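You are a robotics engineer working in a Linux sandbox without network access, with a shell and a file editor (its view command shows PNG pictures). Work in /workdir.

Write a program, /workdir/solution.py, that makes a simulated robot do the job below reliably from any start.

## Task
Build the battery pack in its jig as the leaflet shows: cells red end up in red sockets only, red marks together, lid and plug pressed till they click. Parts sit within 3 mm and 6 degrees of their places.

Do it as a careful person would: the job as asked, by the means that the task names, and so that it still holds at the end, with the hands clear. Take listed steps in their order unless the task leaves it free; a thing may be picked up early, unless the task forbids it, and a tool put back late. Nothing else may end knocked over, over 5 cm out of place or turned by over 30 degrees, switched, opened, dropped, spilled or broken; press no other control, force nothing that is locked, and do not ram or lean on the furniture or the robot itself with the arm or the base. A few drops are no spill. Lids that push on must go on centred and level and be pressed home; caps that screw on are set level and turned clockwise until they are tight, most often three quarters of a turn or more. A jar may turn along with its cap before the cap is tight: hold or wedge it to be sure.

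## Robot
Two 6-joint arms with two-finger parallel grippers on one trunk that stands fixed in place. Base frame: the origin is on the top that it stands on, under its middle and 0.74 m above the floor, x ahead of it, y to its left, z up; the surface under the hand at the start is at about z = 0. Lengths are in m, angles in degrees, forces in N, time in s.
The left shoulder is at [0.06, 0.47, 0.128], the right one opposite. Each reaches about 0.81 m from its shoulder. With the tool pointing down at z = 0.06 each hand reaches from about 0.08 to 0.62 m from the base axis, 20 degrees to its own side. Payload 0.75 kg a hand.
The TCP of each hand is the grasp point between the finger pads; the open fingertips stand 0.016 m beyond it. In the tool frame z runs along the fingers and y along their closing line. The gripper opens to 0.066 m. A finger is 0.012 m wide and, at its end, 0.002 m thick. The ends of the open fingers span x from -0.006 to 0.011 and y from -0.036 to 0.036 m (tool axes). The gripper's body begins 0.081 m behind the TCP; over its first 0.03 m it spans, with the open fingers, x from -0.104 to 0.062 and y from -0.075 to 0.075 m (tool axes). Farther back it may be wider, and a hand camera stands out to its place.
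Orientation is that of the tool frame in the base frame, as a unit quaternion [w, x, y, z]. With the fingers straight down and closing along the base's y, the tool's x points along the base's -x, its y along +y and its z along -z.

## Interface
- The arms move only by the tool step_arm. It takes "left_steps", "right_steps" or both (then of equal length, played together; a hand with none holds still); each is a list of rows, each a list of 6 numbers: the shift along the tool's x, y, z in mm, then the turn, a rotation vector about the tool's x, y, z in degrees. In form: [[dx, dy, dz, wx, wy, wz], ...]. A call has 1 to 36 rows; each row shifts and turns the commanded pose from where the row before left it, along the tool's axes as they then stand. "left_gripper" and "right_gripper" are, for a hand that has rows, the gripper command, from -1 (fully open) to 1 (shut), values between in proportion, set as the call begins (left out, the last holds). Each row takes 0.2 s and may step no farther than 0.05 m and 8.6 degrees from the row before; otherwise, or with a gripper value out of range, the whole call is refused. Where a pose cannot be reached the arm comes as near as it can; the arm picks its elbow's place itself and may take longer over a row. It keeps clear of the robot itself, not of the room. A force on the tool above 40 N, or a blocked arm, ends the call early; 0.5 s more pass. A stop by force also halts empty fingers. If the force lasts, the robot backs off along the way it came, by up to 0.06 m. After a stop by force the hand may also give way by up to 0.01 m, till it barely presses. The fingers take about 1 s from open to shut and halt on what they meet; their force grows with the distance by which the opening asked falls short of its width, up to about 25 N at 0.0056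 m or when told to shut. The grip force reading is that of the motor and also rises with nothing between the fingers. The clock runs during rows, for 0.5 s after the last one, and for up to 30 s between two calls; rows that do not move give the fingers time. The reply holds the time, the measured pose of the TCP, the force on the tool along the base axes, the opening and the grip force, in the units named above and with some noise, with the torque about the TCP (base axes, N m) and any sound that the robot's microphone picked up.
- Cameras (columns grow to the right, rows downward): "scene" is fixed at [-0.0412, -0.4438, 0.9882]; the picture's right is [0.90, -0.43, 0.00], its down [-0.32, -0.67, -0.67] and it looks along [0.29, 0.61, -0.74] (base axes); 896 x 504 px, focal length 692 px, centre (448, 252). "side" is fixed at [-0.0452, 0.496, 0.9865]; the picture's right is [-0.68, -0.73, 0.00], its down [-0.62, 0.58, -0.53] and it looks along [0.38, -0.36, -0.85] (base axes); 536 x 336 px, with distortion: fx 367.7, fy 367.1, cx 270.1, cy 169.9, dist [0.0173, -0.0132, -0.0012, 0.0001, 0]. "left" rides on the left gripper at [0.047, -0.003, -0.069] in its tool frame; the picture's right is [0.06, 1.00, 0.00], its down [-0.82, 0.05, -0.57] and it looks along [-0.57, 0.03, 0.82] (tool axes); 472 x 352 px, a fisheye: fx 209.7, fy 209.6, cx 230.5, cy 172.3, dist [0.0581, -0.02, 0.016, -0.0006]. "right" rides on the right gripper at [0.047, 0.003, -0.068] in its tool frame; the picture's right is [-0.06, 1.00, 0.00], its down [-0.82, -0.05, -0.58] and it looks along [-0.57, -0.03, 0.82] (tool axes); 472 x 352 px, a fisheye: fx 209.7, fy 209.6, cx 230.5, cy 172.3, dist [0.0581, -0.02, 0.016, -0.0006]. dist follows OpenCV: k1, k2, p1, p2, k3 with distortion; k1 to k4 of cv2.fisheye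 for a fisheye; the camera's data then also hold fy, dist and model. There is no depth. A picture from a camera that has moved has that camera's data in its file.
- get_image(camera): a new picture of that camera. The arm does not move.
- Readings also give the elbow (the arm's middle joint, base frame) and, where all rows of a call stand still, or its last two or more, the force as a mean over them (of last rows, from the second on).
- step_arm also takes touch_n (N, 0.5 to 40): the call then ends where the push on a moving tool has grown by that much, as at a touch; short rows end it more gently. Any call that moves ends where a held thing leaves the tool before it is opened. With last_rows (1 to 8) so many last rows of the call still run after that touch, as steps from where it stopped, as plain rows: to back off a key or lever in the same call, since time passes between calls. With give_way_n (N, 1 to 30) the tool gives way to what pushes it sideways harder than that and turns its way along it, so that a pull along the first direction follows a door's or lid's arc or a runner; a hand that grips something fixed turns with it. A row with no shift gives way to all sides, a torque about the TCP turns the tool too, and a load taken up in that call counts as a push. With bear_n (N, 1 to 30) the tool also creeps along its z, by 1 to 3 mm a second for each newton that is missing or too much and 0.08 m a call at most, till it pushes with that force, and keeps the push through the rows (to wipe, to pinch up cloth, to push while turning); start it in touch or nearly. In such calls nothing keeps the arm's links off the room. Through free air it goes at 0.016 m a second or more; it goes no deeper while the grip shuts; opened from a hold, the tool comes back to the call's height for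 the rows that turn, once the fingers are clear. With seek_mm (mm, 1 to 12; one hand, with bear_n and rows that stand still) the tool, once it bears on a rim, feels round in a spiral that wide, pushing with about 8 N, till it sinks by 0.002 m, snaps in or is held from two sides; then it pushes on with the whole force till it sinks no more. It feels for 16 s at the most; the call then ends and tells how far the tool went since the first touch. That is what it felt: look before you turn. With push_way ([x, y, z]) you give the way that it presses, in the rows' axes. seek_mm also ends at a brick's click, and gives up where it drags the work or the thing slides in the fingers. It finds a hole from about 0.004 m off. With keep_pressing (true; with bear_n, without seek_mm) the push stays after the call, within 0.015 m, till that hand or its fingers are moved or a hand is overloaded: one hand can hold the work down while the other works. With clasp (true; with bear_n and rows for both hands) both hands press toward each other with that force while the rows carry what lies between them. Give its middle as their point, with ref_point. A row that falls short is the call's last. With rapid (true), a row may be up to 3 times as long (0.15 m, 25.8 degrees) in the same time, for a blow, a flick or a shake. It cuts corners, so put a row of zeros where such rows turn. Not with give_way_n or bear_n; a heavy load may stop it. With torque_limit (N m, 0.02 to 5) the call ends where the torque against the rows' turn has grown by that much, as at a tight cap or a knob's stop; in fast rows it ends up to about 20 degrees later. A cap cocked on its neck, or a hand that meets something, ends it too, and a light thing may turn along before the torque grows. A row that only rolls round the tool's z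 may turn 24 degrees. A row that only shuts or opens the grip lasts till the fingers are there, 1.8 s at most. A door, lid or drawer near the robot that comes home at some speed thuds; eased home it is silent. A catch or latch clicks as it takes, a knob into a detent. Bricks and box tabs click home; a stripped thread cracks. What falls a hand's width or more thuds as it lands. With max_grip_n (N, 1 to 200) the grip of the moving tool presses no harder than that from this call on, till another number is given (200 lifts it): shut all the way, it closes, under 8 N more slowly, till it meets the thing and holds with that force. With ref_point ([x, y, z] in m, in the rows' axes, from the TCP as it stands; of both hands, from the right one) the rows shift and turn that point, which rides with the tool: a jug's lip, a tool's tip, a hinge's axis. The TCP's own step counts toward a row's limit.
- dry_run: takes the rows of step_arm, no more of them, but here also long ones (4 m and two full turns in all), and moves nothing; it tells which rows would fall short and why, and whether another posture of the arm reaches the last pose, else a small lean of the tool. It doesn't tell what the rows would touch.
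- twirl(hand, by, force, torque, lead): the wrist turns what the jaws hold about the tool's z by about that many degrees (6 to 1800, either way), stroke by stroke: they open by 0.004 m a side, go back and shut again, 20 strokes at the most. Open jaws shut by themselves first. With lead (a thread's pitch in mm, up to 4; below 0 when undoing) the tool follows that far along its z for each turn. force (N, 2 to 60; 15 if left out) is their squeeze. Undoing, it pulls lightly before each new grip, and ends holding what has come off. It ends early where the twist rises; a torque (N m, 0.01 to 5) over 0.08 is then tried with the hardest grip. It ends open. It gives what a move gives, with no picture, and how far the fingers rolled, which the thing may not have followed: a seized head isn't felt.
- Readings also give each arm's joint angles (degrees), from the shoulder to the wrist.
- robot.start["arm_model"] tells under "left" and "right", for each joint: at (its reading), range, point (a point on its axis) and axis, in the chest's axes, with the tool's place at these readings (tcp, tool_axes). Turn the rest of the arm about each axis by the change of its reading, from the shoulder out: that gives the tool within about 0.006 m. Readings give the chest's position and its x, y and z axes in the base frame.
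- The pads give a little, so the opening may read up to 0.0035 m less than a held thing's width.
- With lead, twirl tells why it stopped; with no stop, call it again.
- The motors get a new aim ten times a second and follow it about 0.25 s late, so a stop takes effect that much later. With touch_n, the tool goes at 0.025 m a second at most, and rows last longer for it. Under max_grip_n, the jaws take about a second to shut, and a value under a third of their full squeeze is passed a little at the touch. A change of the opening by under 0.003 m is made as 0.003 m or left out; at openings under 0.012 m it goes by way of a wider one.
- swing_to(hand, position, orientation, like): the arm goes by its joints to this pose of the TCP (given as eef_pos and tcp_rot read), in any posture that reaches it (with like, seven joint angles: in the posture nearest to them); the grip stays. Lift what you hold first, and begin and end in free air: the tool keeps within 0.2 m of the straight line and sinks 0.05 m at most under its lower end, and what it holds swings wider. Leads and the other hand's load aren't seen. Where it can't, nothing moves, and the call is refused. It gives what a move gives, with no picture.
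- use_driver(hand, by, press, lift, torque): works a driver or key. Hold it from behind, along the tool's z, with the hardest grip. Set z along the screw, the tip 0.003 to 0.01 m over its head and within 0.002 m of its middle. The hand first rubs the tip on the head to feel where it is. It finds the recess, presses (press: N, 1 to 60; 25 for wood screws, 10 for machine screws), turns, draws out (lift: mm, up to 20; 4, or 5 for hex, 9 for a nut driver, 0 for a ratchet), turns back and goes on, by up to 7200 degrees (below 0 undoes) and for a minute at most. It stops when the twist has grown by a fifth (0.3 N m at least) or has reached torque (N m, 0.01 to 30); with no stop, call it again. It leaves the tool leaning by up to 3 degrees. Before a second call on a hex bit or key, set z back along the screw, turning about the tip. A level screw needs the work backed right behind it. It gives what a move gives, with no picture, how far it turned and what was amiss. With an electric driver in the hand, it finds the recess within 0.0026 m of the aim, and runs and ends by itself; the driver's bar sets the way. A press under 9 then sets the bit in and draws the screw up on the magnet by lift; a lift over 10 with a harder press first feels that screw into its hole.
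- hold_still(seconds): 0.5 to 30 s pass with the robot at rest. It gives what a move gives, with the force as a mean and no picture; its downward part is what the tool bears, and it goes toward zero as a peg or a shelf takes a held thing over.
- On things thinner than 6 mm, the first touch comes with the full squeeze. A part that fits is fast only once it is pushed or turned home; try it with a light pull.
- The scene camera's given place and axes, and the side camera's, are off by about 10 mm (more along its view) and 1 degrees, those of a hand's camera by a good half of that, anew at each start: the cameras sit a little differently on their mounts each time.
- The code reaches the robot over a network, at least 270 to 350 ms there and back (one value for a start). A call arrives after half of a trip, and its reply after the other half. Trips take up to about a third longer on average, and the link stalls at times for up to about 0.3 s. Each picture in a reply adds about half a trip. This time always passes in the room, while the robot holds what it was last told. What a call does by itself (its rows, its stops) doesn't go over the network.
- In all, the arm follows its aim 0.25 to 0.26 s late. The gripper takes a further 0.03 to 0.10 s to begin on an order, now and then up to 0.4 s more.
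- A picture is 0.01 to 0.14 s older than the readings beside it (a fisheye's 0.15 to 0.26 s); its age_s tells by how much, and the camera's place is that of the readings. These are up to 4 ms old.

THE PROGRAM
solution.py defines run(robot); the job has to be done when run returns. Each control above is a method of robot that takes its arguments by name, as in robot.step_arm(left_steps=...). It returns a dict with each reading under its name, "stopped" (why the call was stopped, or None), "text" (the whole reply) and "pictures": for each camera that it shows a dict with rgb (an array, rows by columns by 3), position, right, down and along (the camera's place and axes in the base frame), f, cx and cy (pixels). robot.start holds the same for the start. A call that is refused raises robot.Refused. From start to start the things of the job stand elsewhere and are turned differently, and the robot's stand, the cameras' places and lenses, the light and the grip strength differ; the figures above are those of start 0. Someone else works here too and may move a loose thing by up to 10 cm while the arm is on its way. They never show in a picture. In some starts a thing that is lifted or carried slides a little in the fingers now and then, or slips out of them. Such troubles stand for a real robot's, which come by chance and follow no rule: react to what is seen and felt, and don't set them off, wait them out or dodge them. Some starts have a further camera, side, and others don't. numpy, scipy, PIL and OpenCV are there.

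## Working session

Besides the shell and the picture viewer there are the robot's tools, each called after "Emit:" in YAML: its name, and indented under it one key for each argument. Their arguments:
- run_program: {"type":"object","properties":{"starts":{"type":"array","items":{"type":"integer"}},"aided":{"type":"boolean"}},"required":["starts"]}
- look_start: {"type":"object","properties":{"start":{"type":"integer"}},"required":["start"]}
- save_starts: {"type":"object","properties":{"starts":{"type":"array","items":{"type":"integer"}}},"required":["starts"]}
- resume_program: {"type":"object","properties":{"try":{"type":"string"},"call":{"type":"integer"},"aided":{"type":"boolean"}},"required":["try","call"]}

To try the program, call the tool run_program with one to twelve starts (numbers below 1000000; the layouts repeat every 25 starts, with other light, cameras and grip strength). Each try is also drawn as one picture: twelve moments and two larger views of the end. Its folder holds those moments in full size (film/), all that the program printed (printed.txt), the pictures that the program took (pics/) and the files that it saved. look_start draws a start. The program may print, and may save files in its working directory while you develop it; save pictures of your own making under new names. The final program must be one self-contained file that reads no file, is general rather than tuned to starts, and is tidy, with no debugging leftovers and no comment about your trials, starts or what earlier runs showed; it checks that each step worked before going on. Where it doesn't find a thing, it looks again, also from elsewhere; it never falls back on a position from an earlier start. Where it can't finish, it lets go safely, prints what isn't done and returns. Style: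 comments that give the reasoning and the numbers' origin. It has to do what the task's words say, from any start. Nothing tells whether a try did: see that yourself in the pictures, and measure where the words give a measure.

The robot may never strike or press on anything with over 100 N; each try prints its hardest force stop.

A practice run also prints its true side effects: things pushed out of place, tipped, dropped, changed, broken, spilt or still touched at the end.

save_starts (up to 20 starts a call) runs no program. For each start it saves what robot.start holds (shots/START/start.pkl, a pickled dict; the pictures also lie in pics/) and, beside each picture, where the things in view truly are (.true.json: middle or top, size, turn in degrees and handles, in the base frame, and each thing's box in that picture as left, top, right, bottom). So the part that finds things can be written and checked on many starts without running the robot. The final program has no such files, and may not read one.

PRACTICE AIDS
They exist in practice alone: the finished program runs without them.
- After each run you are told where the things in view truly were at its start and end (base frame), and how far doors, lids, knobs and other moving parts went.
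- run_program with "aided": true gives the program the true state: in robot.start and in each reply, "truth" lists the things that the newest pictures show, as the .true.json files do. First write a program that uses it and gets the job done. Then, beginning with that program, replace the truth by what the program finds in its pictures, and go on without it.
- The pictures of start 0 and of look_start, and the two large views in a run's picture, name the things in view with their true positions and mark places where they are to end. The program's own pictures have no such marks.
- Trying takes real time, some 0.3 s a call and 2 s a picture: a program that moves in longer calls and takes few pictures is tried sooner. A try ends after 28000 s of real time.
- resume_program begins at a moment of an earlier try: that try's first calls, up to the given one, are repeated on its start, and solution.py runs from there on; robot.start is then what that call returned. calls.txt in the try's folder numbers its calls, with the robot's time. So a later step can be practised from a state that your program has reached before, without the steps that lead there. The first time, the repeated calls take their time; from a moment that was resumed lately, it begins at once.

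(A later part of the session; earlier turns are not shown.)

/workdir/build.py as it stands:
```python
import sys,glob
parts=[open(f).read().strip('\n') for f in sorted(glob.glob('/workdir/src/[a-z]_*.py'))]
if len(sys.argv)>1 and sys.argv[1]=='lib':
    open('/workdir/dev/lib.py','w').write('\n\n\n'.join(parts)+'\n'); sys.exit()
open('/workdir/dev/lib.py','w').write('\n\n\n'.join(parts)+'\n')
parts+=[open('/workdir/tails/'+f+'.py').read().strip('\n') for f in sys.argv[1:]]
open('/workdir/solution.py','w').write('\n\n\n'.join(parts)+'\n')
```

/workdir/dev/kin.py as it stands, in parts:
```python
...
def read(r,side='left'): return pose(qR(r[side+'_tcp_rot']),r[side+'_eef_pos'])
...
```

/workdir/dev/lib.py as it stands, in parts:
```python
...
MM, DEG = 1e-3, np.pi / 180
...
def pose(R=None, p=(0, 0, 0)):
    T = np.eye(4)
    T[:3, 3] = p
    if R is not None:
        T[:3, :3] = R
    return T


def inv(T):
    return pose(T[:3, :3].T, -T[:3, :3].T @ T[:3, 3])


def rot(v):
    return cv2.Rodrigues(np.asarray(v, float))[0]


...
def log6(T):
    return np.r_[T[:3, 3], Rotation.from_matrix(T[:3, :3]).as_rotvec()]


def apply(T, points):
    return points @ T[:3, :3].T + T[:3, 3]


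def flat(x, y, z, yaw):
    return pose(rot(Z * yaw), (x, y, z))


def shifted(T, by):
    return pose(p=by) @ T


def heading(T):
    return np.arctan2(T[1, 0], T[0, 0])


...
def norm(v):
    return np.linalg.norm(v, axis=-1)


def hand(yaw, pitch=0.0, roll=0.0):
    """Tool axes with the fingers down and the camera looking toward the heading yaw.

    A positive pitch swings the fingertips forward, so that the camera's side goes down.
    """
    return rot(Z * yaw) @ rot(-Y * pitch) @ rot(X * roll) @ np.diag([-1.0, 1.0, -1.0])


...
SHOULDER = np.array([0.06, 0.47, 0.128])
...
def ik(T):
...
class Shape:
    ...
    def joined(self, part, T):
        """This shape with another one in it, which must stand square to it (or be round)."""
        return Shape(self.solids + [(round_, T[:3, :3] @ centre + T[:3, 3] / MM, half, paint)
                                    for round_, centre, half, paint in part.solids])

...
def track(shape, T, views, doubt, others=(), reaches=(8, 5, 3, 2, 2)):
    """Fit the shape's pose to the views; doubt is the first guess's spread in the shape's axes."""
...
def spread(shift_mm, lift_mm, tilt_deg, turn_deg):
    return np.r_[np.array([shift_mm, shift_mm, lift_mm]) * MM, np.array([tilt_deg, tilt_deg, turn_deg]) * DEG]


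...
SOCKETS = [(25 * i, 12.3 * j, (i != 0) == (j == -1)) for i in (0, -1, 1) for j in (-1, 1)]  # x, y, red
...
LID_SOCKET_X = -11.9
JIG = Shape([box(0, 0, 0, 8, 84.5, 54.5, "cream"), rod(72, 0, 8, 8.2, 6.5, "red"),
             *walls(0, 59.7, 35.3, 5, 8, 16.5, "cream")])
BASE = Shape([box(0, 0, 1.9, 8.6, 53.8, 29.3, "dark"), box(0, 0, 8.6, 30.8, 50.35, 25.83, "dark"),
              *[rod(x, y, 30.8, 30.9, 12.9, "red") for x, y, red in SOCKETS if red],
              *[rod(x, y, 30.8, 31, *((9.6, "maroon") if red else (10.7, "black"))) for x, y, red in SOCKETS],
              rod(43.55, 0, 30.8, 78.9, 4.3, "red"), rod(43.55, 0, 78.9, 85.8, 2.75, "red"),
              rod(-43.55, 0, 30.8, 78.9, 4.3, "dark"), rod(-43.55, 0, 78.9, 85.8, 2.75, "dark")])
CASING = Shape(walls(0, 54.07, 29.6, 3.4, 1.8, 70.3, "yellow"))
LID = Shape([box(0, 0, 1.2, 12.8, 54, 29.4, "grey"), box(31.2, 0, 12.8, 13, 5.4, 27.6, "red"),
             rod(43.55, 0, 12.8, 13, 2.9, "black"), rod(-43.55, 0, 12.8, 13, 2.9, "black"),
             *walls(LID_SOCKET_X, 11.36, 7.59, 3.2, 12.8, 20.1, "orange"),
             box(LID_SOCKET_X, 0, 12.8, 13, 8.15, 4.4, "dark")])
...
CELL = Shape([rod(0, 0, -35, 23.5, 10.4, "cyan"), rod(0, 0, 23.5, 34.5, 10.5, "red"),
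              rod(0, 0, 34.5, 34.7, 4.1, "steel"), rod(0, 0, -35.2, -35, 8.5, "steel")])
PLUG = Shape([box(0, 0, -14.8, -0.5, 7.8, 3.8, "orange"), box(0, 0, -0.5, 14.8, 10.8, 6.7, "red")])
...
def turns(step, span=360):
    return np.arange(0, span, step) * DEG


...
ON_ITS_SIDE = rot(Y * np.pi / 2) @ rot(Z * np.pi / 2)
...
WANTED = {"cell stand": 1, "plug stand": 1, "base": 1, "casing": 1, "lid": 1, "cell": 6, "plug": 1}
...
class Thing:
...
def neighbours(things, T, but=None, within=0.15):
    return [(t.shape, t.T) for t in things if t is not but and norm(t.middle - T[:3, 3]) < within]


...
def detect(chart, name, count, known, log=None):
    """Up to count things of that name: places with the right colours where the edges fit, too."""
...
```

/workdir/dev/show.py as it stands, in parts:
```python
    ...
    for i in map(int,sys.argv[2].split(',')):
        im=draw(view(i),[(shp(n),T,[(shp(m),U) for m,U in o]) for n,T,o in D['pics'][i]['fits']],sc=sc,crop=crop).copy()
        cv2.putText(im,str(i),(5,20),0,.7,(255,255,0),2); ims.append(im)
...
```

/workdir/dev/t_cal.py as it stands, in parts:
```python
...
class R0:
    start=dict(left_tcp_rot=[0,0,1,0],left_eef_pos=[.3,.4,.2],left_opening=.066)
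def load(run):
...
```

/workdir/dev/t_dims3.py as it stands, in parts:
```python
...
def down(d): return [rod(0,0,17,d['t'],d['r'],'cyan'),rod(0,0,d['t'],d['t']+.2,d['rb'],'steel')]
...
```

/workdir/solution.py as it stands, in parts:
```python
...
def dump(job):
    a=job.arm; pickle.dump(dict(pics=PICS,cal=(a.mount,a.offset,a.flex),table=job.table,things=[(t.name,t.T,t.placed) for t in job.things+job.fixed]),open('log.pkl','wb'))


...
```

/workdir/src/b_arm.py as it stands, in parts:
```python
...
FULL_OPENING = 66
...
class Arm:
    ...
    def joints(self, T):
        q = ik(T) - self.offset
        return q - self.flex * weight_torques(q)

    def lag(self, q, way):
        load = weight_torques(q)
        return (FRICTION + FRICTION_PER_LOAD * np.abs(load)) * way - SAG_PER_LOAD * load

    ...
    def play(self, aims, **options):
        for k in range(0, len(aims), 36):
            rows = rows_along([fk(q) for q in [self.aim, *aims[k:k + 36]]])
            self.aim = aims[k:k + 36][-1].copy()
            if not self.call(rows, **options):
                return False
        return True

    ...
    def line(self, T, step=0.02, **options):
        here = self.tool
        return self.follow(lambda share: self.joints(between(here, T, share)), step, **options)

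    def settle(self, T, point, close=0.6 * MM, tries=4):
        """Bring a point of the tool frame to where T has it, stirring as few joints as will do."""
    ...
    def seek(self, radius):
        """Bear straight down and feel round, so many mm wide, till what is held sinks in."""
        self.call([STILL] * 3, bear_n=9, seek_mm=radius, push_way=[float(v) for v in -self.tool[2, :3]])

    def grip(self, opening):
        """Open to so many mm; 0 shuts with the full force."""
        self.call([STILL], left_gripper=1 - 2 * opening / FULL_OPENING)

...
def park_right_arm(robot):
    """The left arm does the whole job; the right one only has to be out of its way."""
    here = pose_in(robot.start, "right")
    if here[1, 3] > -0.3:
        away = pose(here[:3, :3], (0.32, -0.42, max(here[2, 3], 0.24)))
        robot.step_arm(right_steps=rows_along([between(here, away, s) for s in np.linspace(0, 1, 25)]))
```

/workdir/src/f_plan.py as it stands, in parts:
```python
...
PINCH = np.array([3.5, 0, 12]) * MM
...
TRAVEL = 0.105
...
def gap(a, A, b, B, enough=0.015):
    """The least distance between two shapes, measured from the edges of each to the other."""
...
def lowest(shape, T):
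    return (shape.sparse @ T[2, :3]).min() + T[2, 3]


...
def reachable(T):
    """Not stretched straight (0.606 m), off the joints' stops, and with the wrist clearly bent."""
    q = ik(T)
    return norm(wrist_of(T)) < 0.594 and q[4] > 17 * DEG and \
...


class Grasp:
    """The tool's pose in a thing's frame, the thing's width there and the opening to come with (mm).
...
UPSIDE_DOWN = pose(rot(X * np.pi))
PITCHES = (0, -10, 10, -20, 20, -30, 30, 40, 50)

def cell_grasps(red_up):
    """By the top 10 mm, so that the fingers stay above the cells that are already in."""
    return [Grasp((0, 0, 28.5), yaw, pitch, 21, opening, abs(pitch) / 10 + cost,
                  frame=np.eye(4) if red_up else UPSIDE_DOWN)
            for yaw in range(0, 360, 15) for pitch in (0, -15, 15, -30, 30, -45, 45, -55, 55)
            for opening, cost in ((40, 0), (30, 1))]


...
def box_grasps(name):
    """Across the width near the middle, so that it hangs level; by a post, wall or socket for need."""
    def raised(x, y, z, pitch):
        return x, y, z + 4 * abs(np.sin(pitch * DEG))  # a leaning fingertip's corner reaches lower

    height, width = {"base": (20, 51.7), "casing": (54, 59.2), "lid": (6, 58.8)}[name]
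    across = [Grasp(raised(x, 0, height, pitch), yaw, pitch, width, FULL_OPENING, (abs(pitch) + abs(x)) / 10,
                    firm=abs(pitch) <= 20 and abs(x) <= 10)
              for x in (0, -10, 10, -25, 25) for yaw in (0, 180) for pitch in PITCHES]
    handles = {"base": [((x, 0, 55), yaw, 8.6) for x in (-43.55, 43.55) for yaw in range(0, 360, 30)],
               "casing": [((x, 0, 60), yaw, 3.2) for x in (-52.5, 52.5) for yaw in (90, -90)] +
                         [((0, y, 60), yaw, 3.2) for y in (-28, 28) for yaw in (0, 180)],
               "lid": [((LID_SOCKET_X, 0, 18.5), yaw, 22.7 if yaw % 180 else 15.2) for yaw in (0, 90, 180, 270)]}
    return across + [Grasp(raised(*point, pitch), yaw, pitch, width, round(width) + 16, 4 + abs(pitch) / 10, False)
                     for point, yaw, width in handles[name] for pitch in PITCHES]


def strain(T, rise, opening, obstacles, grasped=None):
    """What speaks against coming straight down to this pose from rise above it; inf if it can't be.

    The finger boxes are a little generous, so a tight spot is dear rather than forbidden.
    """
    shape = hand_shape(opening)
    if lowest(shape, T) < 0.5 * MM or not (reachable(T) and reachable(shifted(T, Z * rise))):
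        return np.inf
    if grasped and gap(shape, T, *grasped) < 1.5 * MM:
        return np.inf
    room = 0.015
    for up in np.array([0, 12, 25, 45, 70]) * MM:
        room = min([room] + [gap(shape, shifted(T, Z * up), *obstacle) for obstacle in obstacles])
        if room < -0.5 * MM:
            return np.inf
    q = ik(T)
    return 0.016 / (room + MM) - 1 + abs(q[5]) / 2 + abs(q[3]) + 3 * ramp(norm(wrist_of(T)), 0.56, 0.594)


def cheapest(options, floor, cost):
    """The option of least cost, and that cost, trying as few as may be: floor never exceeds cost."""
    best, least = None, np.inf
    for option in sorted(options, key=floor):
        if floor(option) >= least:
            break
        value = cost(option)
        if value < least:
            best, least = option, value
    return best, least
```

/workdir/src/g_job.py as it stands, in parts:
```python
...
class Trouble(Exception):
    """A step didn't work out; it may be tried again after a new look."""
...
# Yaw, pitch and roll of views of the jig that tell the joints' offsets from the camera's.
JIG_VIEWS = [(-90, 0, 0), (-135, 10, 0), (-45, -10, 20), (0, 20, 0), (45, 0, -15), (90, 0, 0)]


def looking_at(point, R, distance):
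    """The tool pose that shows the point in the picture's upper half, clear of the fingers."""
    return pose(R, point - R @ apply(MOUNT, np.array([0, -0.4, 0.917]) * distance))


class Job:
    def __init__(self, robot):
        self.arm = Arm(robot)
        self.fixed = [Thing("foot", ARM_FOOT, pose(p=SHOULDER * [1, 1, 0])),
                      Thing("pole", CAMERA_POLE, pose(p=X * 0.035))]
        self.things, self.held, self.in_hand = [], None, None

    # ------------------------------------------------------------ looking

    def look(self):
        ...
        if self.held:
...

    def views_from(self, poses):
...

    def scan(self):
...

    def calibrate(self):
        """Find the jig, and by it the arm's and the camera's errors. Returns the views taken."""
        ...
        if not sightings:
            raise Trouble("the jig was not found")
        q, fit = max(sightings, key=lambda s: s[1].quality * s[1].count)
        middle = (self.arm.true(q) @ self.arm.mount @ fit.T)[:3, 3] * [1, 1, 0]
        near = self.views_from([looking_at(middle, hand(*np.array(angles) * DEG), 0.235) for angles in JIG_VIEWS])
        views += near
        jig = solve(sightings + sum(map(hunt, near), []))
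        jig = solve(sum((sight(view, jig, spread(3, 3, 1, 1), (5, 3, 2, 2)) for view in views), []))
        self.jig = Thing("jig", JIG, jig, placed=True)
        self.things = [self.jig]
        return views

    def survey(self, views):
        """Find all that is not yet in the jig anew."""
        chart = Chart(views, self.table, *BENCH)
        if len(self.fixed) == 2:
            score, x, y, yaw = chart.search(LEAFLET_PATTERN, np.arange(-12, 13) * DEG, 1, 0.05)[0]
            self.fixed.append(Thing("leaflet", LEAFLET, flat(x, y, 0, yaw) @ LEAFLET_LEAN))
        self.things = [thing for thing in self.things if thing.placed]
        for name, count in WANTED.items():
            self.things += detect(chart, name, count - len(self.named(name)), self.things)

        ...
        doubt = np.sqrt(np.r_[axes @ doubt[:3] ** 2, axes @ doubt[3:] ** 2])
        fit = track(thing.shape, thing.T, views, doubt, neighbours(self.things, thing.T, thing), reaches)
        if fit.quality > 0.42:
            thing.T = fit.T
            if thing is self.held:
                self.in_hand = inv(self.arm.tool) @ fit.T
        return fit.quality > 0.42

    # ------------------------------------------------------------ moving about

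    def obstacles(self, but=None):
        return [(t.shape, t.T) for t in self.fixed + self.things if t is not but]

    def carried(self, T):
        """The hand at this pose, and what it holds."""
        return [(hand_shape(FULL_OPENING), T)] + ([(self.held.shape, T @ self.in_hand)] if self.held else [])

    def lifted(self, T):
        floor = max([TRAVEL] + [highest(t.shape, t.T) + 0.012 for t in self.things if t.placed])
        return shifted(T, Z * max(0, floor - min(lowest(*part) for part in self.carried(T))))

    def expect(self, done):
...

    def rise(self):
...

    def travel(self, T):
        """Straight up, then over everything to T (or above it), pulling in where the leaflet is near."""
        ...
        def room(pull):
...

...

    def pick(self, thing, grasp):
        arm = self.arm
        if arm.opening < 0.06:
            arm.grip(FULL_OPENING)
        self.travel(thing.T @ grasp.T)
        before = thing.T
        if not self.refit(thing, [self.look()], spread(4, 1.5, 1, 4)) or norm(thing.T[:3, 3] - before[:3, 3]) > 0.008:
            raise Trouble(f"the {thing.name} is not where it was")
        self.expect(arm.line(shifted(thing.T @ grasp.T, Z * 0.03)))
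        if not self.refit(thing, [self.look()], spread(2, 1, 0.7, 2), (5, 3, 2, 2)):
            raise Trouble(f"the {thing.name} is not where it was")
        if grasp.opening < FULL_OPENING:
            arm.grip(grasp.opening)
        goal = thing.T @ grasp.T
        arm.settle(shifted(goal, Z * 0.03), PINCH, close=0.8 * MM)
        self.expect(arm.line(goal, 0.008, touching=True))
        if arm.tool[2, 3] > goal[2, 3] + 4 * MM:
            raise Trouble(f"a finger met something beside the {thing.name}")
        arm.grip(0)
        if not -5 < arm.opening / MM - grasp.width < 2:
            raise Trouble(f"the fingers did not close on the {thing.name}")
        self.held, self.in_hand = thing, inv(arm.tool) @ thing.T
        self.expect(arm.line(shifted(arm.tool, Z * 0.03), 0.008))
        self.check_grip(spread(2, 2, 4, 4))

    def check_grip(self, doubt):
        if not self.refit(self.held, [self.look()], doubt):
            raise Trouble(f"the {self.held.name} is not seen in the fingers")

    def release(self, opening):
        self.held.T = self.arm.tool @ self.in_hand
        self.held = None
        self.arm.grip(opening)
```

```bash
cd /workdir && sed -i 's/left_opening=.066)/left_opening=.066,text="")/' dev/t_cal.py && python - <<'E'
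p='/workdir/src/f_plan.py'; s=open(p).read()
a=s.index('def cell_grasps'); b=s.index('def strain')
s=s[:a]+'''def raised(x, y, z, pitch):
    """A leaning fingertip's corner reaches lower, so the pinch goes up by as much."""
    return x, y, z + 4 * abs(np.sin(pitch * DEG))


@functools.cache
def grasps_of(name, red_up=True):
    if name == "cell":
        # By the top 10 mm, so that the fingers stay above the cells that are already in.
        return [Grasp(raised(0, 0, 28, pitch), yaw, pitch, 21, opening, abs(pitch) / 10 + cost,
                      frame=np.eye(4) if red_up else UPSIDE_DOWN)
                for yaw in range(0, 360, 15) for pitch in (0, -15, 15, -30, 30, -45, 45, -55, 55)
                for opening, cost in ((40, 0), (30, 1))]
    if name == "plug":
        # Across the head and aslant: the hand leans one way to take it lying, the other to plug it in.
        return [Grasp((0, 0, 7.5), yaw, pitch, 21.6, opening, cost + (abs(abs(pitch) - 45) / 15 if firm else 4), firm)
                for yaw in (90, -90) for pitch in (*range(-100, -25, 5), *range(30, 101, 5))
                for opening, cost in ((40, 0), (30, 1)) for firm in [abs(pitch) <= 60]] + \\
               [Grasp((0, 0, 1), yaw, pitch, 29.6, 40, 5 + abs(pitch) / 10, False, pose(rot(X * side * np.pi / 2)))
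                for yaw in (0, 180) for pitch in (0, -20, 20) for side in (1, -1)]
    # Across the width near the middle, so that it hangs level; by a post, wall or socket for need.
    height, width = {"base": (20, 51.7), "casing": (54, 59.2), "lid": (6, 58.8)}[name]
    handles = {"base": [((x, 0, 55), yaw, 8.6) for x in (-43.55, 43.55) for yaw in range(0, 360, 30)],
               "casing": [((x, 0, 60), yaw, 3.2) for x in (-52.5, 52.5) for yaw in (90, -90)] +
                         [((0, y, 60), yaw, 3.2) for y in (-28, 28) for yaw in (0, 180)],
               "lid": [((LID_SOCKET_X, 0, 18.5), yaw, 22.7 if yaw % 180 else 15.2) for yaw in (0, 90, 180, 270)]}
    return [Grasp(raised(x, 0, height, pitch), yaw, pitch, width, FULL_OPENING,
                  (abs(pitch) + abs(x)) / 10 + (0 if firm else 1), firm)
            for x in (0, -10, 10, -25, 25) for yaw in (0, 180) for pitch in PITCHES
            for firm in [abs(pitch) <= 20 and abs(x) <= 10]] + \\
           [Grasp(raised(*point, pitch), yaw, pitch, width, round(width) + 16, 5 + abs(pitch) / 10, False)
            for point, yaw, width in handles[name] for pitch in PITCHES]


'''+s[b:]
a=s.index('def cheapest')
s=s[:a]+'''def best_grasp(thing, grasps, obstacles):
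    """The cheapest grasp and its cost; None if there is none."""
    best, least = None, np.inf
    for grasp in sorted(grasps, key=lambda g: g.cost):
        if grasp.cost < least:
            cost = grasp.cost + strain(thing.T @ grasp.T, TRAVEL, grasp.opening, obstacles, (thing.shape, thing.T))
            if cost < least:
                best, least = grasp, cost
    return best, least


def resting_poses(thing):
    """Ways to set the thing down in the open part of the mat, the nearest and least changed first."""
    rests = {"cell": [np.eye(3), UPSIDE_DOWN[:3, :3], ON_ITS_SIDE],
             "plug": [ON_ITS_SIDE, ON_ITS_SIDE @ rot(Z * np.pi)]}.get(thing.name, [np.eye(3)])
    poses = [flat(x, y, 0, yaw) @ pose(R, -Z * lowest(thing.shape, pose(R)) * (thing.name in ("cell", "plug")))
             for x in np.arange(0.16, 0.49, 0.02) for y in np.arange(-0.02, 0.45, 0.02)
             if 0.24 < norm((x, y) - SHOULDER[:2]) < 0.53 for yaw in turns(30) for R in rests]
    return sorted(poses, key=lambda T: norm((T - thing.T)[:2, 3]) + 0.03 * norm((T - thing.T)[:3, :3].ravel()))
'''
open(p,'w').write(s)

p='/workdir/src/g_job.py'; s=open(p).read()
s=s.replace('''class Job:
''','''class Step:
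    """One part to put in: its possible seats in its host's frame, and two heights above the seat
    in mm: where it can first catch on a rim, and where it is let go. press is (point, opening)."""

    def __init__(self, label, name, shape, seats, rim, let_go, red_up=True, press=None):
        self.label, self.name, self.shape, self.seats = label, name, shape, seats
        self.rim, self.let_go, self.red_up, self.press = rim, let_go, red_up, press


def seats_at(x, y, z, step, turned=np.eye(4)):
    return [flat(x * MM, y * MM, z * MM, yaw) @ turned for yaw in turns(step)]


JIG_FLOOR = 8
STEPS = [
    Step("base", "base", BASE, seats_at(0, 0, JIG_FLOOR, 360), 8.5, 0),
    # A cell is let go 10 mm deep in its socket, with the fingers still above its neighbours.
    *[Step(f"cell {k + 1}", "cell", CELL, seats_at(x, y, 43, 15, np.eye(4) if red else UPSIDE_DOWN), 22, 12.5, red)
      for k, (x, y, red) in enumerate(SOCKETS)],
    Step("casing", "casing", CASING, seats_at(0, 0, 8, 180), 22, 0),
    # The lid is pressed in its middle, astride the plug's socket.
    Step("lid", "lid", LID, seats_at(0, 0, 78, 360), 7.5, 0, press=((0, 0, 91), 26)),
    Step("plug", "plug", PLUG, seats_at(LID_SOCKET_X, 0, 98.6, 180), 14, 3, press=((LID_SOCKET_X, 0, 114), 0)),
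]


class Job:
''')
s=s.replace("""        self.things, self.held, self.in_hand = [], None, None
""","""        self.things, self.wanted = [], dict(WANTED)
        self.table = self.jig = self.pack = self.held = self.in_hand = self.grasp = None
""")
s=s.replace("""Thing("jig", JIG, jig, placed=True)""","""Thing("jig", JIG, jig)""")
a=s.index("        self.things = [thing for thing in self.things if thing.placed]"); b=s.index("    # ------------------------------------------------------------ moving about")
s=s[:a]+'''        self.things = [self.jig] + ([self.pack] if self.pack else [])
        for name, count in self.wanted.items():
            if count:
                self.things += detect(chart, name, count, self.things)

    def fit(self, thing, views, doubt, reaches):
        """Track a thing in the views; doubt is given in the table's axes."""
        axes = thing.T[:3, :3].T ** 2
        doubt = np.sqrt(np.r_[axes @ doubt[:3] ** 2, axes @ doubt[3:] ** 2])
        return track(thing.shape, thing.T, views, doubt, neighbours(self.things, thing.T, thing), reaches)

    def refit(self, thing, views, doubt, reaches=(8, 5, 3, 2, 2)):
        """Correct a thing's pose, and say whether it is there."""
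        fit = self.fit(thing, views, doubt, reaches)
        if fit.quality > 0.42:
            thing.T = fit.T
        return fit.quality > 0.42

    @property
    def host(self):
        return self.pack or self.jig

    def refit_host(self, views):
        """Jig and pack stand level at a known height, which one camera could only guess at."""
        self.host.T = flat(*self.host.T[:2, 3], JIG_FLOOR * MM * bool(self.pack), heading(self.host.T))
        self.refit(self.host, views, spread(1, 0.1, 0.1, 0.7), (5, 3, 2, 2))

    def check_grip(self):
        """See how the thing sits in the fingers now: it may have slid. Returns the view."""
        view = self.look()
        if not -5 < self.arm.opening / MM - self.grasp.width < 2:
            raise Trouble(f"the {self.held.name} is not in the fingers")
        fit = max((self.fit(self.held, [view], spread(1, 1, 1.5, 1.5), (5, 3, 2, 2)),
                   self.fit(self.held, [view], spread(4, 4, 6, 6), (16, 10, 6, 4, 2, 2))), key=lambda f: f.quality)
        if fit.quality < 0.35:
            raise Trouble(f"the {self.held.name} is not seen in the fingers")
        self.held.T, self.in_hand = fit.T, inv(self.arm.tool) @ fit.T
        return view

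'''+s[b:]
s=s.replace("for t in self.things if t.placed])","for t in self.things if t is self.pack])")
a=s.index("    def pick(self")
s=s[:a]+'''    def pick(self, thing, grasp):
        """Look from above and again from close by, since the thing may have been moved; then take it."""
        arm = self.arm
        self.travel(thing.T @ grasp.T)
        before = thing.T
        if not self.refit(thing, [self.look()], spread(4, 1, 1, 4)) or norm((thing.T - before)[:3, 3]) > 0.008:
            raise Trouble(f"the {thing.name} is not where it was")
        self.expect(arm.line(shifted(thing.T @ grasp.T, Z * 0.03)))
        if not self.refit(thing, [self.look()], spread(2, 0.7, 0.7, 2), (5, 3, 2, 2)):
            raise Trouble(f"the {thing.name} is not where it was")
        if grasp.opening < FULL_OPENING:
            arm.grip(grasp.opening)
        goal = thing.T @ grasp.T
        arm.settle(shifted(goal, Z * 0.03), PINCH, close=0.8 * MM)
        arm.line(goal, 0.008, touching=True, touch_n=12)
        if arm.tool[2, 3] > goal[2, 3] + 4 * MM:
            raise Trouble(f"a finger met something beside the {thing.name}")
        arm.grip(0)
        if not -5 < arm.opening / MM - grasp.width < 2:
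            raise Trouble(f"the fingers did not close on the {thing.name}")
        self.held, self.grasp, self.in_hand = thing, grasp, inv(arm.tool) @ thing.T
        self.expect(arm.line(shifted(arm.tool, Z * 0.03), 0.008))
        self.check_grip()

    def let_go(self):
        """Open no wider than the grasp needs, and only open fully once the fingers are clear."""
        arm, opening = self.arm, self.grasp.opening
        self.held.T = arm.tool @ self.in_hand
        self.held = None
        arm.grip(min(opening, 30) if self.grasp.width < 25 else opening)
        self.expect(arm.line(shifted(arm.tool, Z * 0.03), 0.01))
        if opening < FULL_OPENING:
            arm.grip(FULL_OPENING)

    def set_down(self, grasps, later=()):
        """Put what is held on a free spot where it is easy to take, also with later things around."""
        thing, obstacles = self.held, self.obstacles(self.held)
        for T in resting_poses(thing):
            tool = T @ inv(self.in_hand)
            if reachable(tool) and all(gap(thing.shape, T, *obstacle, 0.02) >= 0.02 for obstacle in obstacles) \\
                    and strain(tool, TRAVEL, self.grasp.opening, obstacles) < 3:
                firm = [grasp for grasp in grasps if grasp.firm and grasp.cost < 1]
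                if best_grasp(Thing(thing.name, thing.shape, T), firm, obstacles + list(later))[1] < 2.5:
                    break
        else:
            raise Trouble(f"there is no room to set the {thing.name} down")
        self.travel(tool)
        self.check_grip()
        self.expect(self.arm.line(shifted(T, Z * 0.008) @ inv(self.in_hand)))
        self.arm.line(shifted(T, -Z * 0.002) @ inv(self.in_hand), 0.004, touching=True, touch_n=5)
        self.let_go()
        thing.T = flat(*thing.T[:2, 3], 0, 0) @ pose(T[:3, :3], Z * T[2, 3])

    def take(self, step):
        """Get a part for this step into a firm grasp; one that lies badly is moved first."""
        grasps = grasps_of(step.name, step.red_up)
        for _ in range(3):
            # A standing cell keeps its way up; a lying one can go in either way.
            things = [t for t in self.things if t.name == step.name and t.T[2, 2] * (2 * step.red_up - 1) > -0.7]
            if not things:
                raise Trouble(f"no {step.name} is to be seen")
            grasp, cost, thing = min(((*best_grasp(t, grasps, self.obstacles(t)), t) for t in things),
                                     key=lambda choice: choice[1])
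            if grasp is None:
                raise Trouble(f"the {step.name} lies where the hand can't get at it")
            self.pick(thing, grasp)
            if grasp.firm:
                return
            self.set_down(grasps)
        raise Trouble(f"the {step.name} could not be brought into reach")

    def choose_seat(self, step):
        """The seat that suits the hand best; best of all if the fingers could follow the part right down."""
        def cost(seat):
            tool, opening = self.host.T @ seat @ inv(self.in_hand), min(self.grasp.opening, round(self.grasp.width) + 9)
            obstacles = self.obstacles(self.held)
            return strain(shifted(tool, Z * step.let_go * MM), 0.04, opening, obstacles) + \\
                0.3 * min(10, strain(tool, 0.04, round(self.grasp.width), obstacles))

        least, seat = min(((cost(seat), seat) for seat in step.seats), key=lambda choice: choice[0])
        if least == np.inf:
            raise Trouble(f"the {step.name} can't be put in as it is held")
        return seat

    def insert(self, step):
        """Line the part up by sight and lower it; where it meets the rim, feel round for the opening.

        The joints stick and slip by about 1 mm at the hand, which is all the play that the parts have.
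        """
        arm, seat = self.arm, self.choose_seat(step)

        def goal(height):
            return shifted(self.host.T @ seat, Z * height * MM) @ inv(self.in_hand)

        def height():
            return (arm.tool @ self.in_hand - self.host.T @ seat)[2, 3] / MM

        entered = (step.rim + step.let_go) / 2
        self.travel(goal(step.rim + 25))
        self.refit_host([self.check_grip()])
        for radius in (3, 4, 4, 5, 6):
            self.expect(arm.line(goal(step.rim + 4), 0.015))
            self.refit_host([self.check_grip()])
            foot = np.r_[self.held.middle[:2], lowest(self.held.shape, self.held.T)]
            arm.settle(goal(step.rim + 4), apply(inv(arm.tool), foot))
            arm.line(goal(step.let_go or -2), 0.004, touching=True, touch_n=5)
            if height() > entered:
                arm.seek(radius)
            self.check_grip()
            if height() < entered:
                arm.line(shifted(arm.tool, Z * ((step.let_go or -3) - height()) * MM), 0.004, touching=True, touch_n=8)
                return self.let_go()
            self.expect(arm.line(shifted(arm.tool, Z * 0.012), 0.006))
        raise Trouble(f"the {step.name} did not go in")

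    def inspect(self, step):
        """Whether the part is in its seat. One that is perched above it is returned, to be taken again."""
        top = self.host.T @ step.seats[0]
        middle = apply(top, step.shape.middle)
        views = self.views_from([looking_at(middle, hand(*np.array(angles) * DEG), 0.2) for angles in SEAT_VIEWS])
        self.things = [t for t in self.things if t is self.host or t is self.jig or norm(t.middle - middle) > 0.03]
        self.refit_host(views)
        seat = self.host.T @ step.seats[0]
        fit = max((self.fit(Thing(step.name, step.shape, shifted(seat, Z * up * MM)), views, spread(2, 4, 3, 3),
                            (8, 5, 3, 2, 2)) for up in (0, step.rim / 2, step.rim)), key=lambda f: f.quality)
        if fit.quality < 0.45:
            return False, None
        off = (fit.T - seat)[:3, 3] / MM
        seated = norm(off[:2]) < 3 and off[2] < step.rim / 2 and fit.T[:3, 2] @ seat[:3, 2] > np.cos(6 * DEG)
        return seated, Thing(step.name, step.shape, fit.T)

    def press(self, step):
        """Push down with the fingertips till it clicks. The arm gives 1 mm to 1.5 N, so 26 mm is 39 N."""
        arm, (point, opening) = self.arm, step.press
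        if not arm.clicked:
            arm.grip(opening)
            touch = self.pack.T @ Grasp(np.add(point, Z * 3.5), 0, 0, 0, 0, 0).T
            self.travel(shifted(touch, Z * 0.012))
            self.expect(arm.line(shifted(touch, Z * 0.008)))
            arm.settle(shifted(touch, Z * 0.008), PINCH)
            for depth in range(2, 27, 4):
                aim = arm.joints(shifted(touch, -Z * depth * MM))
                if not arm.play([aim + arm.lag(aim, arm.way) + arm.bias] * 3) or arm.clicked:
                    break
            arm.line(shifted(arm.tool, Z * 0.03), 0.01)
            arm.grip(FULL_OPENING)
        if not arm.clicked:
            raise Trouble(f"the {step.name} did not click")

    def recover(self, step):
        """Come clear after trouble; what is still held is set down, not dropped."""
        arm = self.arm
        if self.held and abs(arm.opening / MM - self.grasp.width) > 5:
            self.held = None
        if self.held:
            self.set_down(grasps_of(step.name, step.red_up))
        else:
            arm.grip(min(FULL_OPENING, arm.opening / MM + 6))
            self.rise()
            arm.grip(FULL_OPENING)

    def mount(self, step):
        self.arm.clicked, part = False, None
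        for _ in range(6):
            try:
                self.take(step)
                self.insert(step)
            except Trouble as trouble:
                print(f"{step.label}: {trouble}")
                self.recover(step)
            seated, part = self.inspect(step)
            if seated:
                break
            self.survey(self.scan())
            if part:
                self.things.append(part)
        else:
            raise Trouble(f"the {step.label} could not be put in")
        if self.pack:
            self.pack.shape = self.pack.shape.joined(step.shape, step.seats[0])
        else:
            self.pack = Thing("pack", BASE, part.T)
            self.things.append(self.pack)
        self.wanted[step.name] -= 1
        if step.press:
            self.press(step)

    def clear_plug(self):
        """A plug that the finished pack would hem in is moved while there is still room."""
        finished = functools.reduce(lambda shape, step: shape.joined(step.shape, step.seats[0]), STEPS[1:], BASE)
        later = [(finished, self.jig.T @ STEPS[0].seats[0])]
        grasps = grasps_of("plug")
        for plug in [t for t in self.things if t.name == "plug"]:
            staying = [(t.shape, t.T) for t in self.fixed + self.things if t.name not in [s.name for s in STEPS]]
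            if best_grasp(plug, grasps, staying + later)[1] > 8:
                grasp, cost = best_grasp(plug, grasps, self.obstacles(plug))
                if grasp:
                    self.pick(plug, grasp)
                    self.set_down(grasps, later)


def run(robot):
    job, left = Job(robot), [step.label for step in STEPS]
    park_right_arm(robot)
    try:
        job.survey(job.calibrate())
        job.clear_plug()
        for step in STEPS:
            job.mount(step)
            left.remove(step.label)
        print("The battery pack is built.")
    except Trouble as trouble:
        print(f"Stopped: {trouble}. Not done: {', '.join(left)}.")
    job.rise()
'''
s=s.replace('''def looking_at(''','''SEAT_VIEWS = [(-90, 0, 0), (-20, 0, 0)]


def looking_at(''').replace("(90, 0, 0)]\n\n\nSEAT","(90, 0, 0)]\nSEAT")
open(p,'w').write(s)
E
cat > tails/dbg.py <<'E'
import pickle,time,traceback,builtins
np.set_printoptions(precision=1,suppress=True,linewidth=200)
U6=np.r_[[1e3]*3,[57.3]*3]
LOGF=open('log.txt','w'); PICS=[]; JOB=[]; TRUTH=[]
def say(*a): builtins.print(*a,file=LOGF); LOGF.flush()
def print(*a): say('PRINT',*a); builtins.print(*a)
def wrapm(cls,name,before=None,after=None):
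    f=getattr(cls,name)
    def g(self,*a,**k):
        s=before(self,*a,**k) if before else None
        r=f(self,*a,**k)
        if after: after(self,r,s,*a,**k)
        return r
    setattr(cls,name,g)
def _fit(self,f,s,thing,views,*a):
    T=thing.T; say(f'   fit {thing.name}{"(held)" if thing is self.held else ""} pic{len(PICS)-1} q{f.quality:.2f} n{f.count}',np.r_[f.T[:3,3]-T[:3,3],log6(f.T@inv(T))[3:]]*U6,'at',f.T[:3,3]*1e3)
    nm=lambda t: t.name if t.name!='pack' else t.shape.solids
    for v in views:
        L=PICS[v.index]['fits']; old=[x for x in L if x[3]==thing.name]
        if not old or old[0][4]<f.quality:
            L[:]=[x for x in L if x[3]!=thing.name]+[(nm(thing),f.T,[(nm(t),t.T) for t in self.things if t is not thing and norm(t.middle-thing.middle)<.15],thing.name,f.quality)]
wrapm(Job,'fit',after=_fit)
wrapm(Job,'look',after=lambda self,v,s:setattr(v,'index',len(PICS)-1))
wrapm(Arm,'snap',after=lambda self,d,s:PICS.append(dict(pic=d,q=self.q.copy(),opening=self.opening,fits=[],t=self.reply['time'])))
def _call(self,ok,s,rows,**o):
    r=self.reply; j=JOB[0]
    odd=[l[:150] for l in r['text'].split('\n') if l and not l.startswith(('time','left_','right_','chest','left joints','stopped'))]
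    if not ok or (o and 'left_gripper' not in o) or odd or 'left_gripper' in o and o['left_gripper']==1:
        e=''
        if j.held and j.jig and getattr(j,'step',None) and norm((self.tool@j.in_hand-j.jig.T)[:2,3])<.05:
            T=self.tool@j.in_hand; S=j.host.T@j.step.seats[0]; foot={'cell':-.035*(2*j.step.red_up-1),'plug':-.015}.get(j.step.name,0)
            e=np.r_[j.host.T[:3,:3].T@(apply(T,Z*foot)-apply(S,Z*foot))*1e3,np.cross(S[:3,2],T[:3,2])[:2]*57.3,(heading(T)-heading(S)+np.pi/2)%np.pi*57.3-90]
        say(f'  call t{r["time"]}',{k:v for k,v in o.items() if k!='push_way'},(r['stopped'] or '')[:110],odd or '','open',r['left_opening'],'F',r['left_ft_force'],e)
wrapm(Arm,'call',after=_call)
wrapm(Job,'__init__',before=lambda self,robot:JOB.append(self))
wrapm(Job,'mount',before=lambda self,st:(setattr(self,'step',st),say('STEP',st.label,'t',self.arm.reply['time'])))
wrapm(Job,'pick',before=lambda self,t,g:say(' PICK',t.name,t.middle*1e3,'firm' if g.firm else 'FETCH',g.width,g.opening,'tilt',round(np.arccos(-(t.T@g.T)[2,2])/DEG),'cost',round(g.cost+strain(t.T@g.T,TRAVEL,g.opening,self.obstacles(t)),1),'q',(ik(t.T@g.T)/DEG).round()))
wrapm(Job,'set_down',before=lambda self,*a:self.held,after=lambda self,r,t,*a:say(' SETDOWN',t.name,t.middle*1e3))
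wrapm(Job,'survey',after=lambda self,r,s,v:say(' SURVEY pic',len(PICS)-1,'; '.join(f"{t.name}{'' if t.name!='cell' else round(t.T[2,2])} {(t.middle*1e3).round().astype(int)}" for t in self.things+self.fixed[2:])))
wrapm(Job,'inspect',after=lambda self,r,s,st:say(' INSPECT',r[0],r[1] and (r[1].T-self.host.T@st.seats[0])[:3,3]*1e3))
_run=run
def run(robot):
    t0=time.process_time()
    try: _run(robot)
    except Exception: say(traceback.format_exc()); builtins.print('CRASH')
    job=JOB[0]; a=job.arm; say('END t',a.reply['time'],'cpu',round(time.process_time()-t0))
    pickle.dump(dict(pics=PICS,cal=(a.mount,a.offset,a.flex),table=job.table,things=[(t.name,t.T) for t in job.things+job.fixed]),open('log.pkl','wb'))
E
sed -i 's/for n,T,o in D/for n,T,o,*_ in D/' dev/show.py
python build.py dbg; python dev/t_cal.py >/dev/null; python dev/t_det.py 2>&1 | grep -v "err"
```

```text
009_start2 4.2 [] []
009_start5 3.8 [] []
009_start6 3.9 [] []
009_start7 4.0 [] []
009_start9 3.7 [] []
009_start11 3.9 [] []
009_start12 4.0 [] []
009_start15 3.9 [] []
009_start19 3.9 [] []
009_start39 3.7 [] []
008_start21 3.9 [] []
base2 true 11 min [0.71 0.66] med [0.76 0.71] max [0.79 0.79]
casing3 false 13 min [0.48 0.41] med [0.6  0.51] max [0.68 0.61]
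casing3 true 11 min [0.69 0.79] med [0.81 0.94] max [0.87 0.98]
cell stand0 false 12 min [0.5  0.39] med [0.55 0.47] max [0.57 0.55]
cell stand0 true 11 min [0.87 0.71] med [0.93 0.81] max [0.95 0.83]
cell5 true 33 min [0.49 0.73] med [0.94 0.86] max [0.99 0.93]
cell6 true 33 min [0.58 0.56] med [0.71 0.72] max [0.87 0.81]
cell7 false 2 min [0.47 0.3 ] med [0.48 0.34] max [0.48 0.37]
lid4 true 11 min [0.87 0.86] med [0.92 0.93] max [0.94 0.97]
plug stand1 false 2 min [0.61 0.33] med [0.61 0.33] max [0.61 0.34]
plug stand1 true 11 min [0.77 0.66] med [0.99 0.78] max [1.   0.86]
plug8 false 4 min [0.45 0.36] med [0.46 0.47] max [0.48 0.61]
plug8 true 11 min [0.84 0.6 ] med [0.93 0.75] max [0.99 0.93]
```

Emit:
run_program:
  starts: [7]
  aided: true

```text
start 7: the program ran to its end; ended at 438 s after 246 calls; force stops 0; side effects: cp cell3 is still touched; picture: runs/013_start7/film.png
truly, at the start (base frame, m): pack base middle [0.312, 0.074, 0.043], turned -178.0 degrees; pack cell middle [0.251, 0.182, 0.035], turned 1.0 degrees; pack cell middle [0.282, 0.423, 0.04], turned -88.0 degrees; pack cell middle [0.339, 0.493, 0.035], turned -108.0 degrees; pack cell middle [0.336, 0.377, 0.04], turned -88.0 degrees; pack cell middle [0.494, 0.234, 0.035], turned -8.0 degrees; pack cell middle [0.386, 0.427, 0.04], turned -88.0 degrees; pack casing middle [0.481, 0.124, 0.035], turned -118.0 degrees; contact lid middle [0.323, -0.039, 0.01], turned -112.0 degrees; safety plug middle [0.415, 0.299, 0.015], turned -23.0 degrees; motor arm middle [0.387, -0.273, 0.018], turned -89.0 degrees; motor arm middle [0.458, -0.273, 0.018], turned -86.0 degrees; motor arm middle [0.315, -0.273, 0.018], turned -93.0 degrees; leaflet middle [0.679,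 -0.505, 0.133], turned -90.0 degrees; motor arm middle [0.252, -0.273, 0.018], turned -88.0 degrees; cell stand middle [0.335, 0.401, 0.011], turned -88.0 degrees
truly, at the end (base frame, m): pack base middle [0.299, 0.216, 0.034], turned -93.0 degrees; pack cell middle [0.304, 0.24, 0.021], turned -119.0 degrees; pack cell middle [0.302, 0.215, 0.021], turned -80.0 degrees; pack cell middle [0.301, 0.189, 0.021], turned 33.0 degrees; pack cell middle [0.432, 0.202, 0.151], turned -71.0 degrees; pack cell middle [0.241, 0.206, 0.019], turned -115.0 degrees; pack cell middle [0.218, 0.229, 0.011], turned 82.0 degrees; pack casing middle [0.481, 0.124, 0.035], turned -118.0 degrees; contact lid middle [0.323, -0.039, 0.01], turned -112.0 degrees; safety plug middle [0.265, 0.306, 0.007], turned -59.0 degrees; leaflet middle [0.652, 0.185, 0.133], turned -90.0 degrees; plug stand middle [0.485, 0.375, 0.007], turned -90.0 degrees; motor arm middle [0.387, -0.273, 0.018], turned -89.0 degrees; motor arm middle [0.458, -0.273, 0.018], turned -86.0 degrees; motor arm middle [0.315, -0.273, 0.018], turned -93.0 degrees; cell stand middle [0.335, 0.401, 0.011], turned -88.0 degrees
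cell 6: the cell is not seen in the fingers
Stopped: the cell is not seen in the fingers. Not done: cell 6, casing, lid, plug.
```

```bash
cd /workdir && grep -v "^   fit" runs/013_start7/log.txt | cut -c1-230; grep "^   fit" runs/013_start7/log.txt | tail -12
```

```text
 SURVEY pic 14 jig [351 209   8]; cell stand [329 395  12]; plug stand [478 367   8]; base [301  69  44]; casing [471 117  36]; lid [310 -45  10]; cell1 [486 226  34]; cell1 [334 487  36]; cell1 [241 177  36]; cell-1 [330 371  41]
 PICK plug [407.9 292.7  14.4] FETCH 29.6 40 tilt 2 cost 8.1 q [-28.  17. 107.   3.  55.  -5.]
  call t73.0 {'touch_n': 12}   open 0.04 F [-0.2, -1.3, 2.6] 
  call t74.2 {'left_gripper': 1.0}   open 0.029 F [-3.0, 1.0, 2.2] 
  call t88.3 {'touch_n': 5}   open 0.0289 F [0.4, -0.4, 2.5] 
 SETDOWN plug [259.2 299.8   6.7]
STEP base t 93.2
 PICK base [300.9  68.8  43.7] firm 51.7 66 tilt 0 cost 0.5 q [-59.  29.  86.  -0.  65. -60.]
  call t110.3 {'touch_n': 12}   open 0.0659 F [-0.3, -0.7, 2.8] 
  call t112.3 {'left_gripper': 1.0}   open 0.0512 F [2.5, -3.0, 8.8] 
  call t133.2 {'touch_n': 5} stopped in row 5 (left hand): the force on the tool changed by as much as was asked; the commanded pose now li  open 0.0512 F [-0.4, 0.0, 1.2] [-0.2 -1.8  7.3 -0.1  0.   0.5]
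  call t144.7 {'bear_n': 9, 'seek_mm': 3} stopped in row 3 (left hand): it sank and bears again, or is held from two sides; the commanded pose is now th ['the left tool went since the first touch: [0.0026, -0.002, -0.007]'] open 0
  call t146.8 {'touch_n': 8} stopped in row 3 (left hand): the force on the tool changed by as much as was asked; the commanded pose now li  open 0.0512 F [-1.4, 0.4, 2.7] [ 2.8  0.2  1.7 -1.4  1.2 -0.2]
 INSPECT True [0.4 0.1 0.2]
STEP cell 1 t 164.2
 PICK cell [277.4 418.3  39.7] firm 21 40 tilt 0 cost 0.0 q [-13. -17. 138.  -0.  60.   2.]
  call t176.5 {'touch_n': 12}   open 0.04 F [0.5, 0.8, 1.8] 
  call t177.9 {'left_gripper': 1.0}   open 0.0199 F [0.2, -0.2, 5.5] 
  call t197.0 {'touch_n': 5}   open 0.0199 F [0.7, -0.5, 2.4] [ 0.1  0.2 13.6 -0.1 -0.  59.9]
  call t198.7 {'touch_n': 8}   open 0.0199 F [0.4, 1.3, 1.4] [ 0.2  0.  13.5 -0.9 -0.3 59.9]
 INSPECT True [-0.3  0.4  2.8]
STEP cell 2 t 211.2
 PICK cell [486.3 226.5  34.4] firm 21 40 tilt 0 cost 0.0 q [-30.  31.  75.   0.  75.   0.]
  call t222.0 {'touch_n': 12}   open 0.0398 F [0.0, 1.3, 1.3] 
  call t223.4 {'left_gripper': 1.0}   open 0.02 F [-3.2, 2.0, 2.0] 
  call t240.1 {'touch_n': 5} stopped in row 2 (left hand): the force on the tool changed by as much as was asked; the commanded pose now li  open 0.02 F [2.6, -2.2, -0.1] [  1.    0.8  25.3   0.    0.6 -60.1]
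  call t259.3 {'bear_n': 9, 'seek_mm': 3}  ['the left tool went since the first touch: [-0.0007, 0.0007, -0.0013]'] open 0.02 F [4.0, -5.4, 8.9] [  1.3   1.9  -1.5  -0.9  -0.8 -59.4]
  call t262.5 {'touch_n': 8}   open 0.02 F [2.0, -3.1, -5.3] [ -1.    0.2  11.2  -0.3  -0.2 -59.9]
 INSPECT True [ 0.4 -0.5  1.4]
STEP cell 3 t 276.3
 PICK cell [241.  177.4  35.6] firm 21 40 tilt 0 cost 0.0 q [-58.   5. 114.  -0.  61.   2.]
  call t286.4 {'touch_n': 12}   open 0.04 F [0.1, -0.6, 2.6] 
  call t287.8 {'left_gripper': 1.0}   open 0.0199 F [1.5, -1.4, 3.4] 
  call t306.7 {'touch_n': 5}   open 0.0199 F [0.1, -0.2, 2.3] [ 0.2 -0.  13.5  0.3  0.  59.6]
  call t308.5 {'touch_n': 8}   open 0.0199 F [-1.2, -0.4, 1.7] [-2.3 -1.7 13.4  2.4  1.4 59.2]
 INSPECT True [0.  0.  1.8]
STEP cell 4 t 319.0
 PICK cell [380.7 420.2  41.3] firm 21 40 tilt 0 cost 0.1 q [ -9.   1. 118.  -0.  61.   6.]
  call t329.6 {'touch_n': 12}   open 0.0398 F [1.4, -0.4, 3.1] 
  call t331.0 {'left_gripper': 1.0}   open 0.02 F [1.3, 0.4, 3.1] 
  call t349.6 {'touch_n': 5}   open 0.0199 F [0.8, -0.6, 2.5] [-0.9  0.3 12.1  0.2 -0.  60.2]
  call t351.3 {'touch_n': 8}   open 0.0199 F [1.5, -2.0, 2.3] [-0.6  1.  12.  -0.5 -1.1 60.2]
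 INSPECT True [-0.   0.1  1.6]
STEP cell 5 t 363.7
 PICK cell [333.8 487.5  35.9] firm 21 40 tilt 0 cost 0.0 q [  3.  -7. 128.   0.  59.   3.]
  call t373.5 {'touch_n': 12}   open 0.0398 F [-0.2, -0.5, 2.3] 
  call t374.9 {'left_gripper': 1.0}   open 0.02 F [1.2, 0.0, 2.7] 
  call t395.1 {'touch_n': 5} stopped in row 6 (left hand): the force on the tool changed by as much as was asked; the commanded pose now li  open 0.0199 F [0.5, -1.0, -2.5] [-0.1 -0.6 16.1  0.  -0.4 15.4]
  call t397.0 {'touch_n': 8}   open 0.0199 F [0.0, 0.9, -1.0] [-5.3 -2.9 16.6  3.5  0.7 15.4]
 INSPECT True [ 0.  -0.1  1.2]
STEP cell 6 t 408.2
 PICK cell [329.7 371.5  41.1] firm 21 40 tilt 1 cost 0.1 q [-20.  -5. 126.   1.  60.  -6.]
  call t419.1 {'touch_n': 12}   open 0.0398 F [0.2, -0.8, 1.8] 
  call t420.6 {'left_gripper': 1.0}   open 0.02 F [0.6, -0.2, 4.6] 
PRINT cell 6: the cell is not seen in the fingers
PRINT Stopped: the cell is not seen in the fingers. Not done: cell 6, casing, lid, plug.
END t 436.9 cpu 16
   fit cell pic66 q0.83 n151 [ -0.   -0.2 -19.9  -0.4   0.5   0. ] at [337.5 184.8  53.1]
   fit cell pic67 q0.89 n93 [ 0.  -0.3  0.2 -0.4 -0.  -0. ] at [329.7 371.2  41.1]
   fit cell pic68 q0.82 n94 [-0.2 -0.   0.1 -0.1 -0.  -0. ] at [329.5 371.1  41.2]
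   fit cell(held) pic69 q0.69 n122 [ 0.4  0.7 -0.5 -1.9  0.2  0. ] at [329.7 373.7  69.5]
   fit cell(held) pic69 q0.70 n120 [ 0.7  0.6 -1.1 -2.   0.4  0. ] at [330.  373.6  69. ]
   fit cell(held) pic70 q0.87 n116 [-1.3  0.3 -1.3  1.2  0.6  0. ] at [353.6 184.4 143.2]
   fit cell(held) pic70 q0.80 n119 [-1.   0.6 -2.1  1.2  1.   0. ] at [353.9 184.7 142.4]
   fit pack pic70 q0.69 n488 [ 0.  -0.1  0.  -0.   0.   0.3] at [350.4 209.6   8. ]
   fit cell(held) pic71 q0.14 n95 [-0.2  0.1 -0.1  0.3 -0.   0. ] at [362.5 187.9  76.5]
   fit cell(held) pic71 q0.23 n93 [-4.5 -2.2 -0.1  0.8 -1.7 -0. ] at [358.2 185.6  76.5]
   fit cell(held) pic72 q0.11 n122 [-0.1  0.5  0.1  0.1  0.3  0. ] at [440.7 199.4 141.1]
   fit cell(held) pic72 q0.18 n129 [-4.3 -0.4 -0.9  0.9 -1.4 -0. ] at [436.4 198.5 140. ]
```

```bash
cd /workdir && python dev/show.py 013_start7 66,70,71,72 1.3 2; tail -8 runs/013_start7/calls.txt | cut -c1-200
```

```text
239 425.8 s step_arm
240 428.9 s step_arm
241 429.2 s get_image
242 431.9 s step_arm
243 432.2 s get_image
244 434.9 s step_arm
245 436.9 s step_arm
246 437.3 s get_image
```

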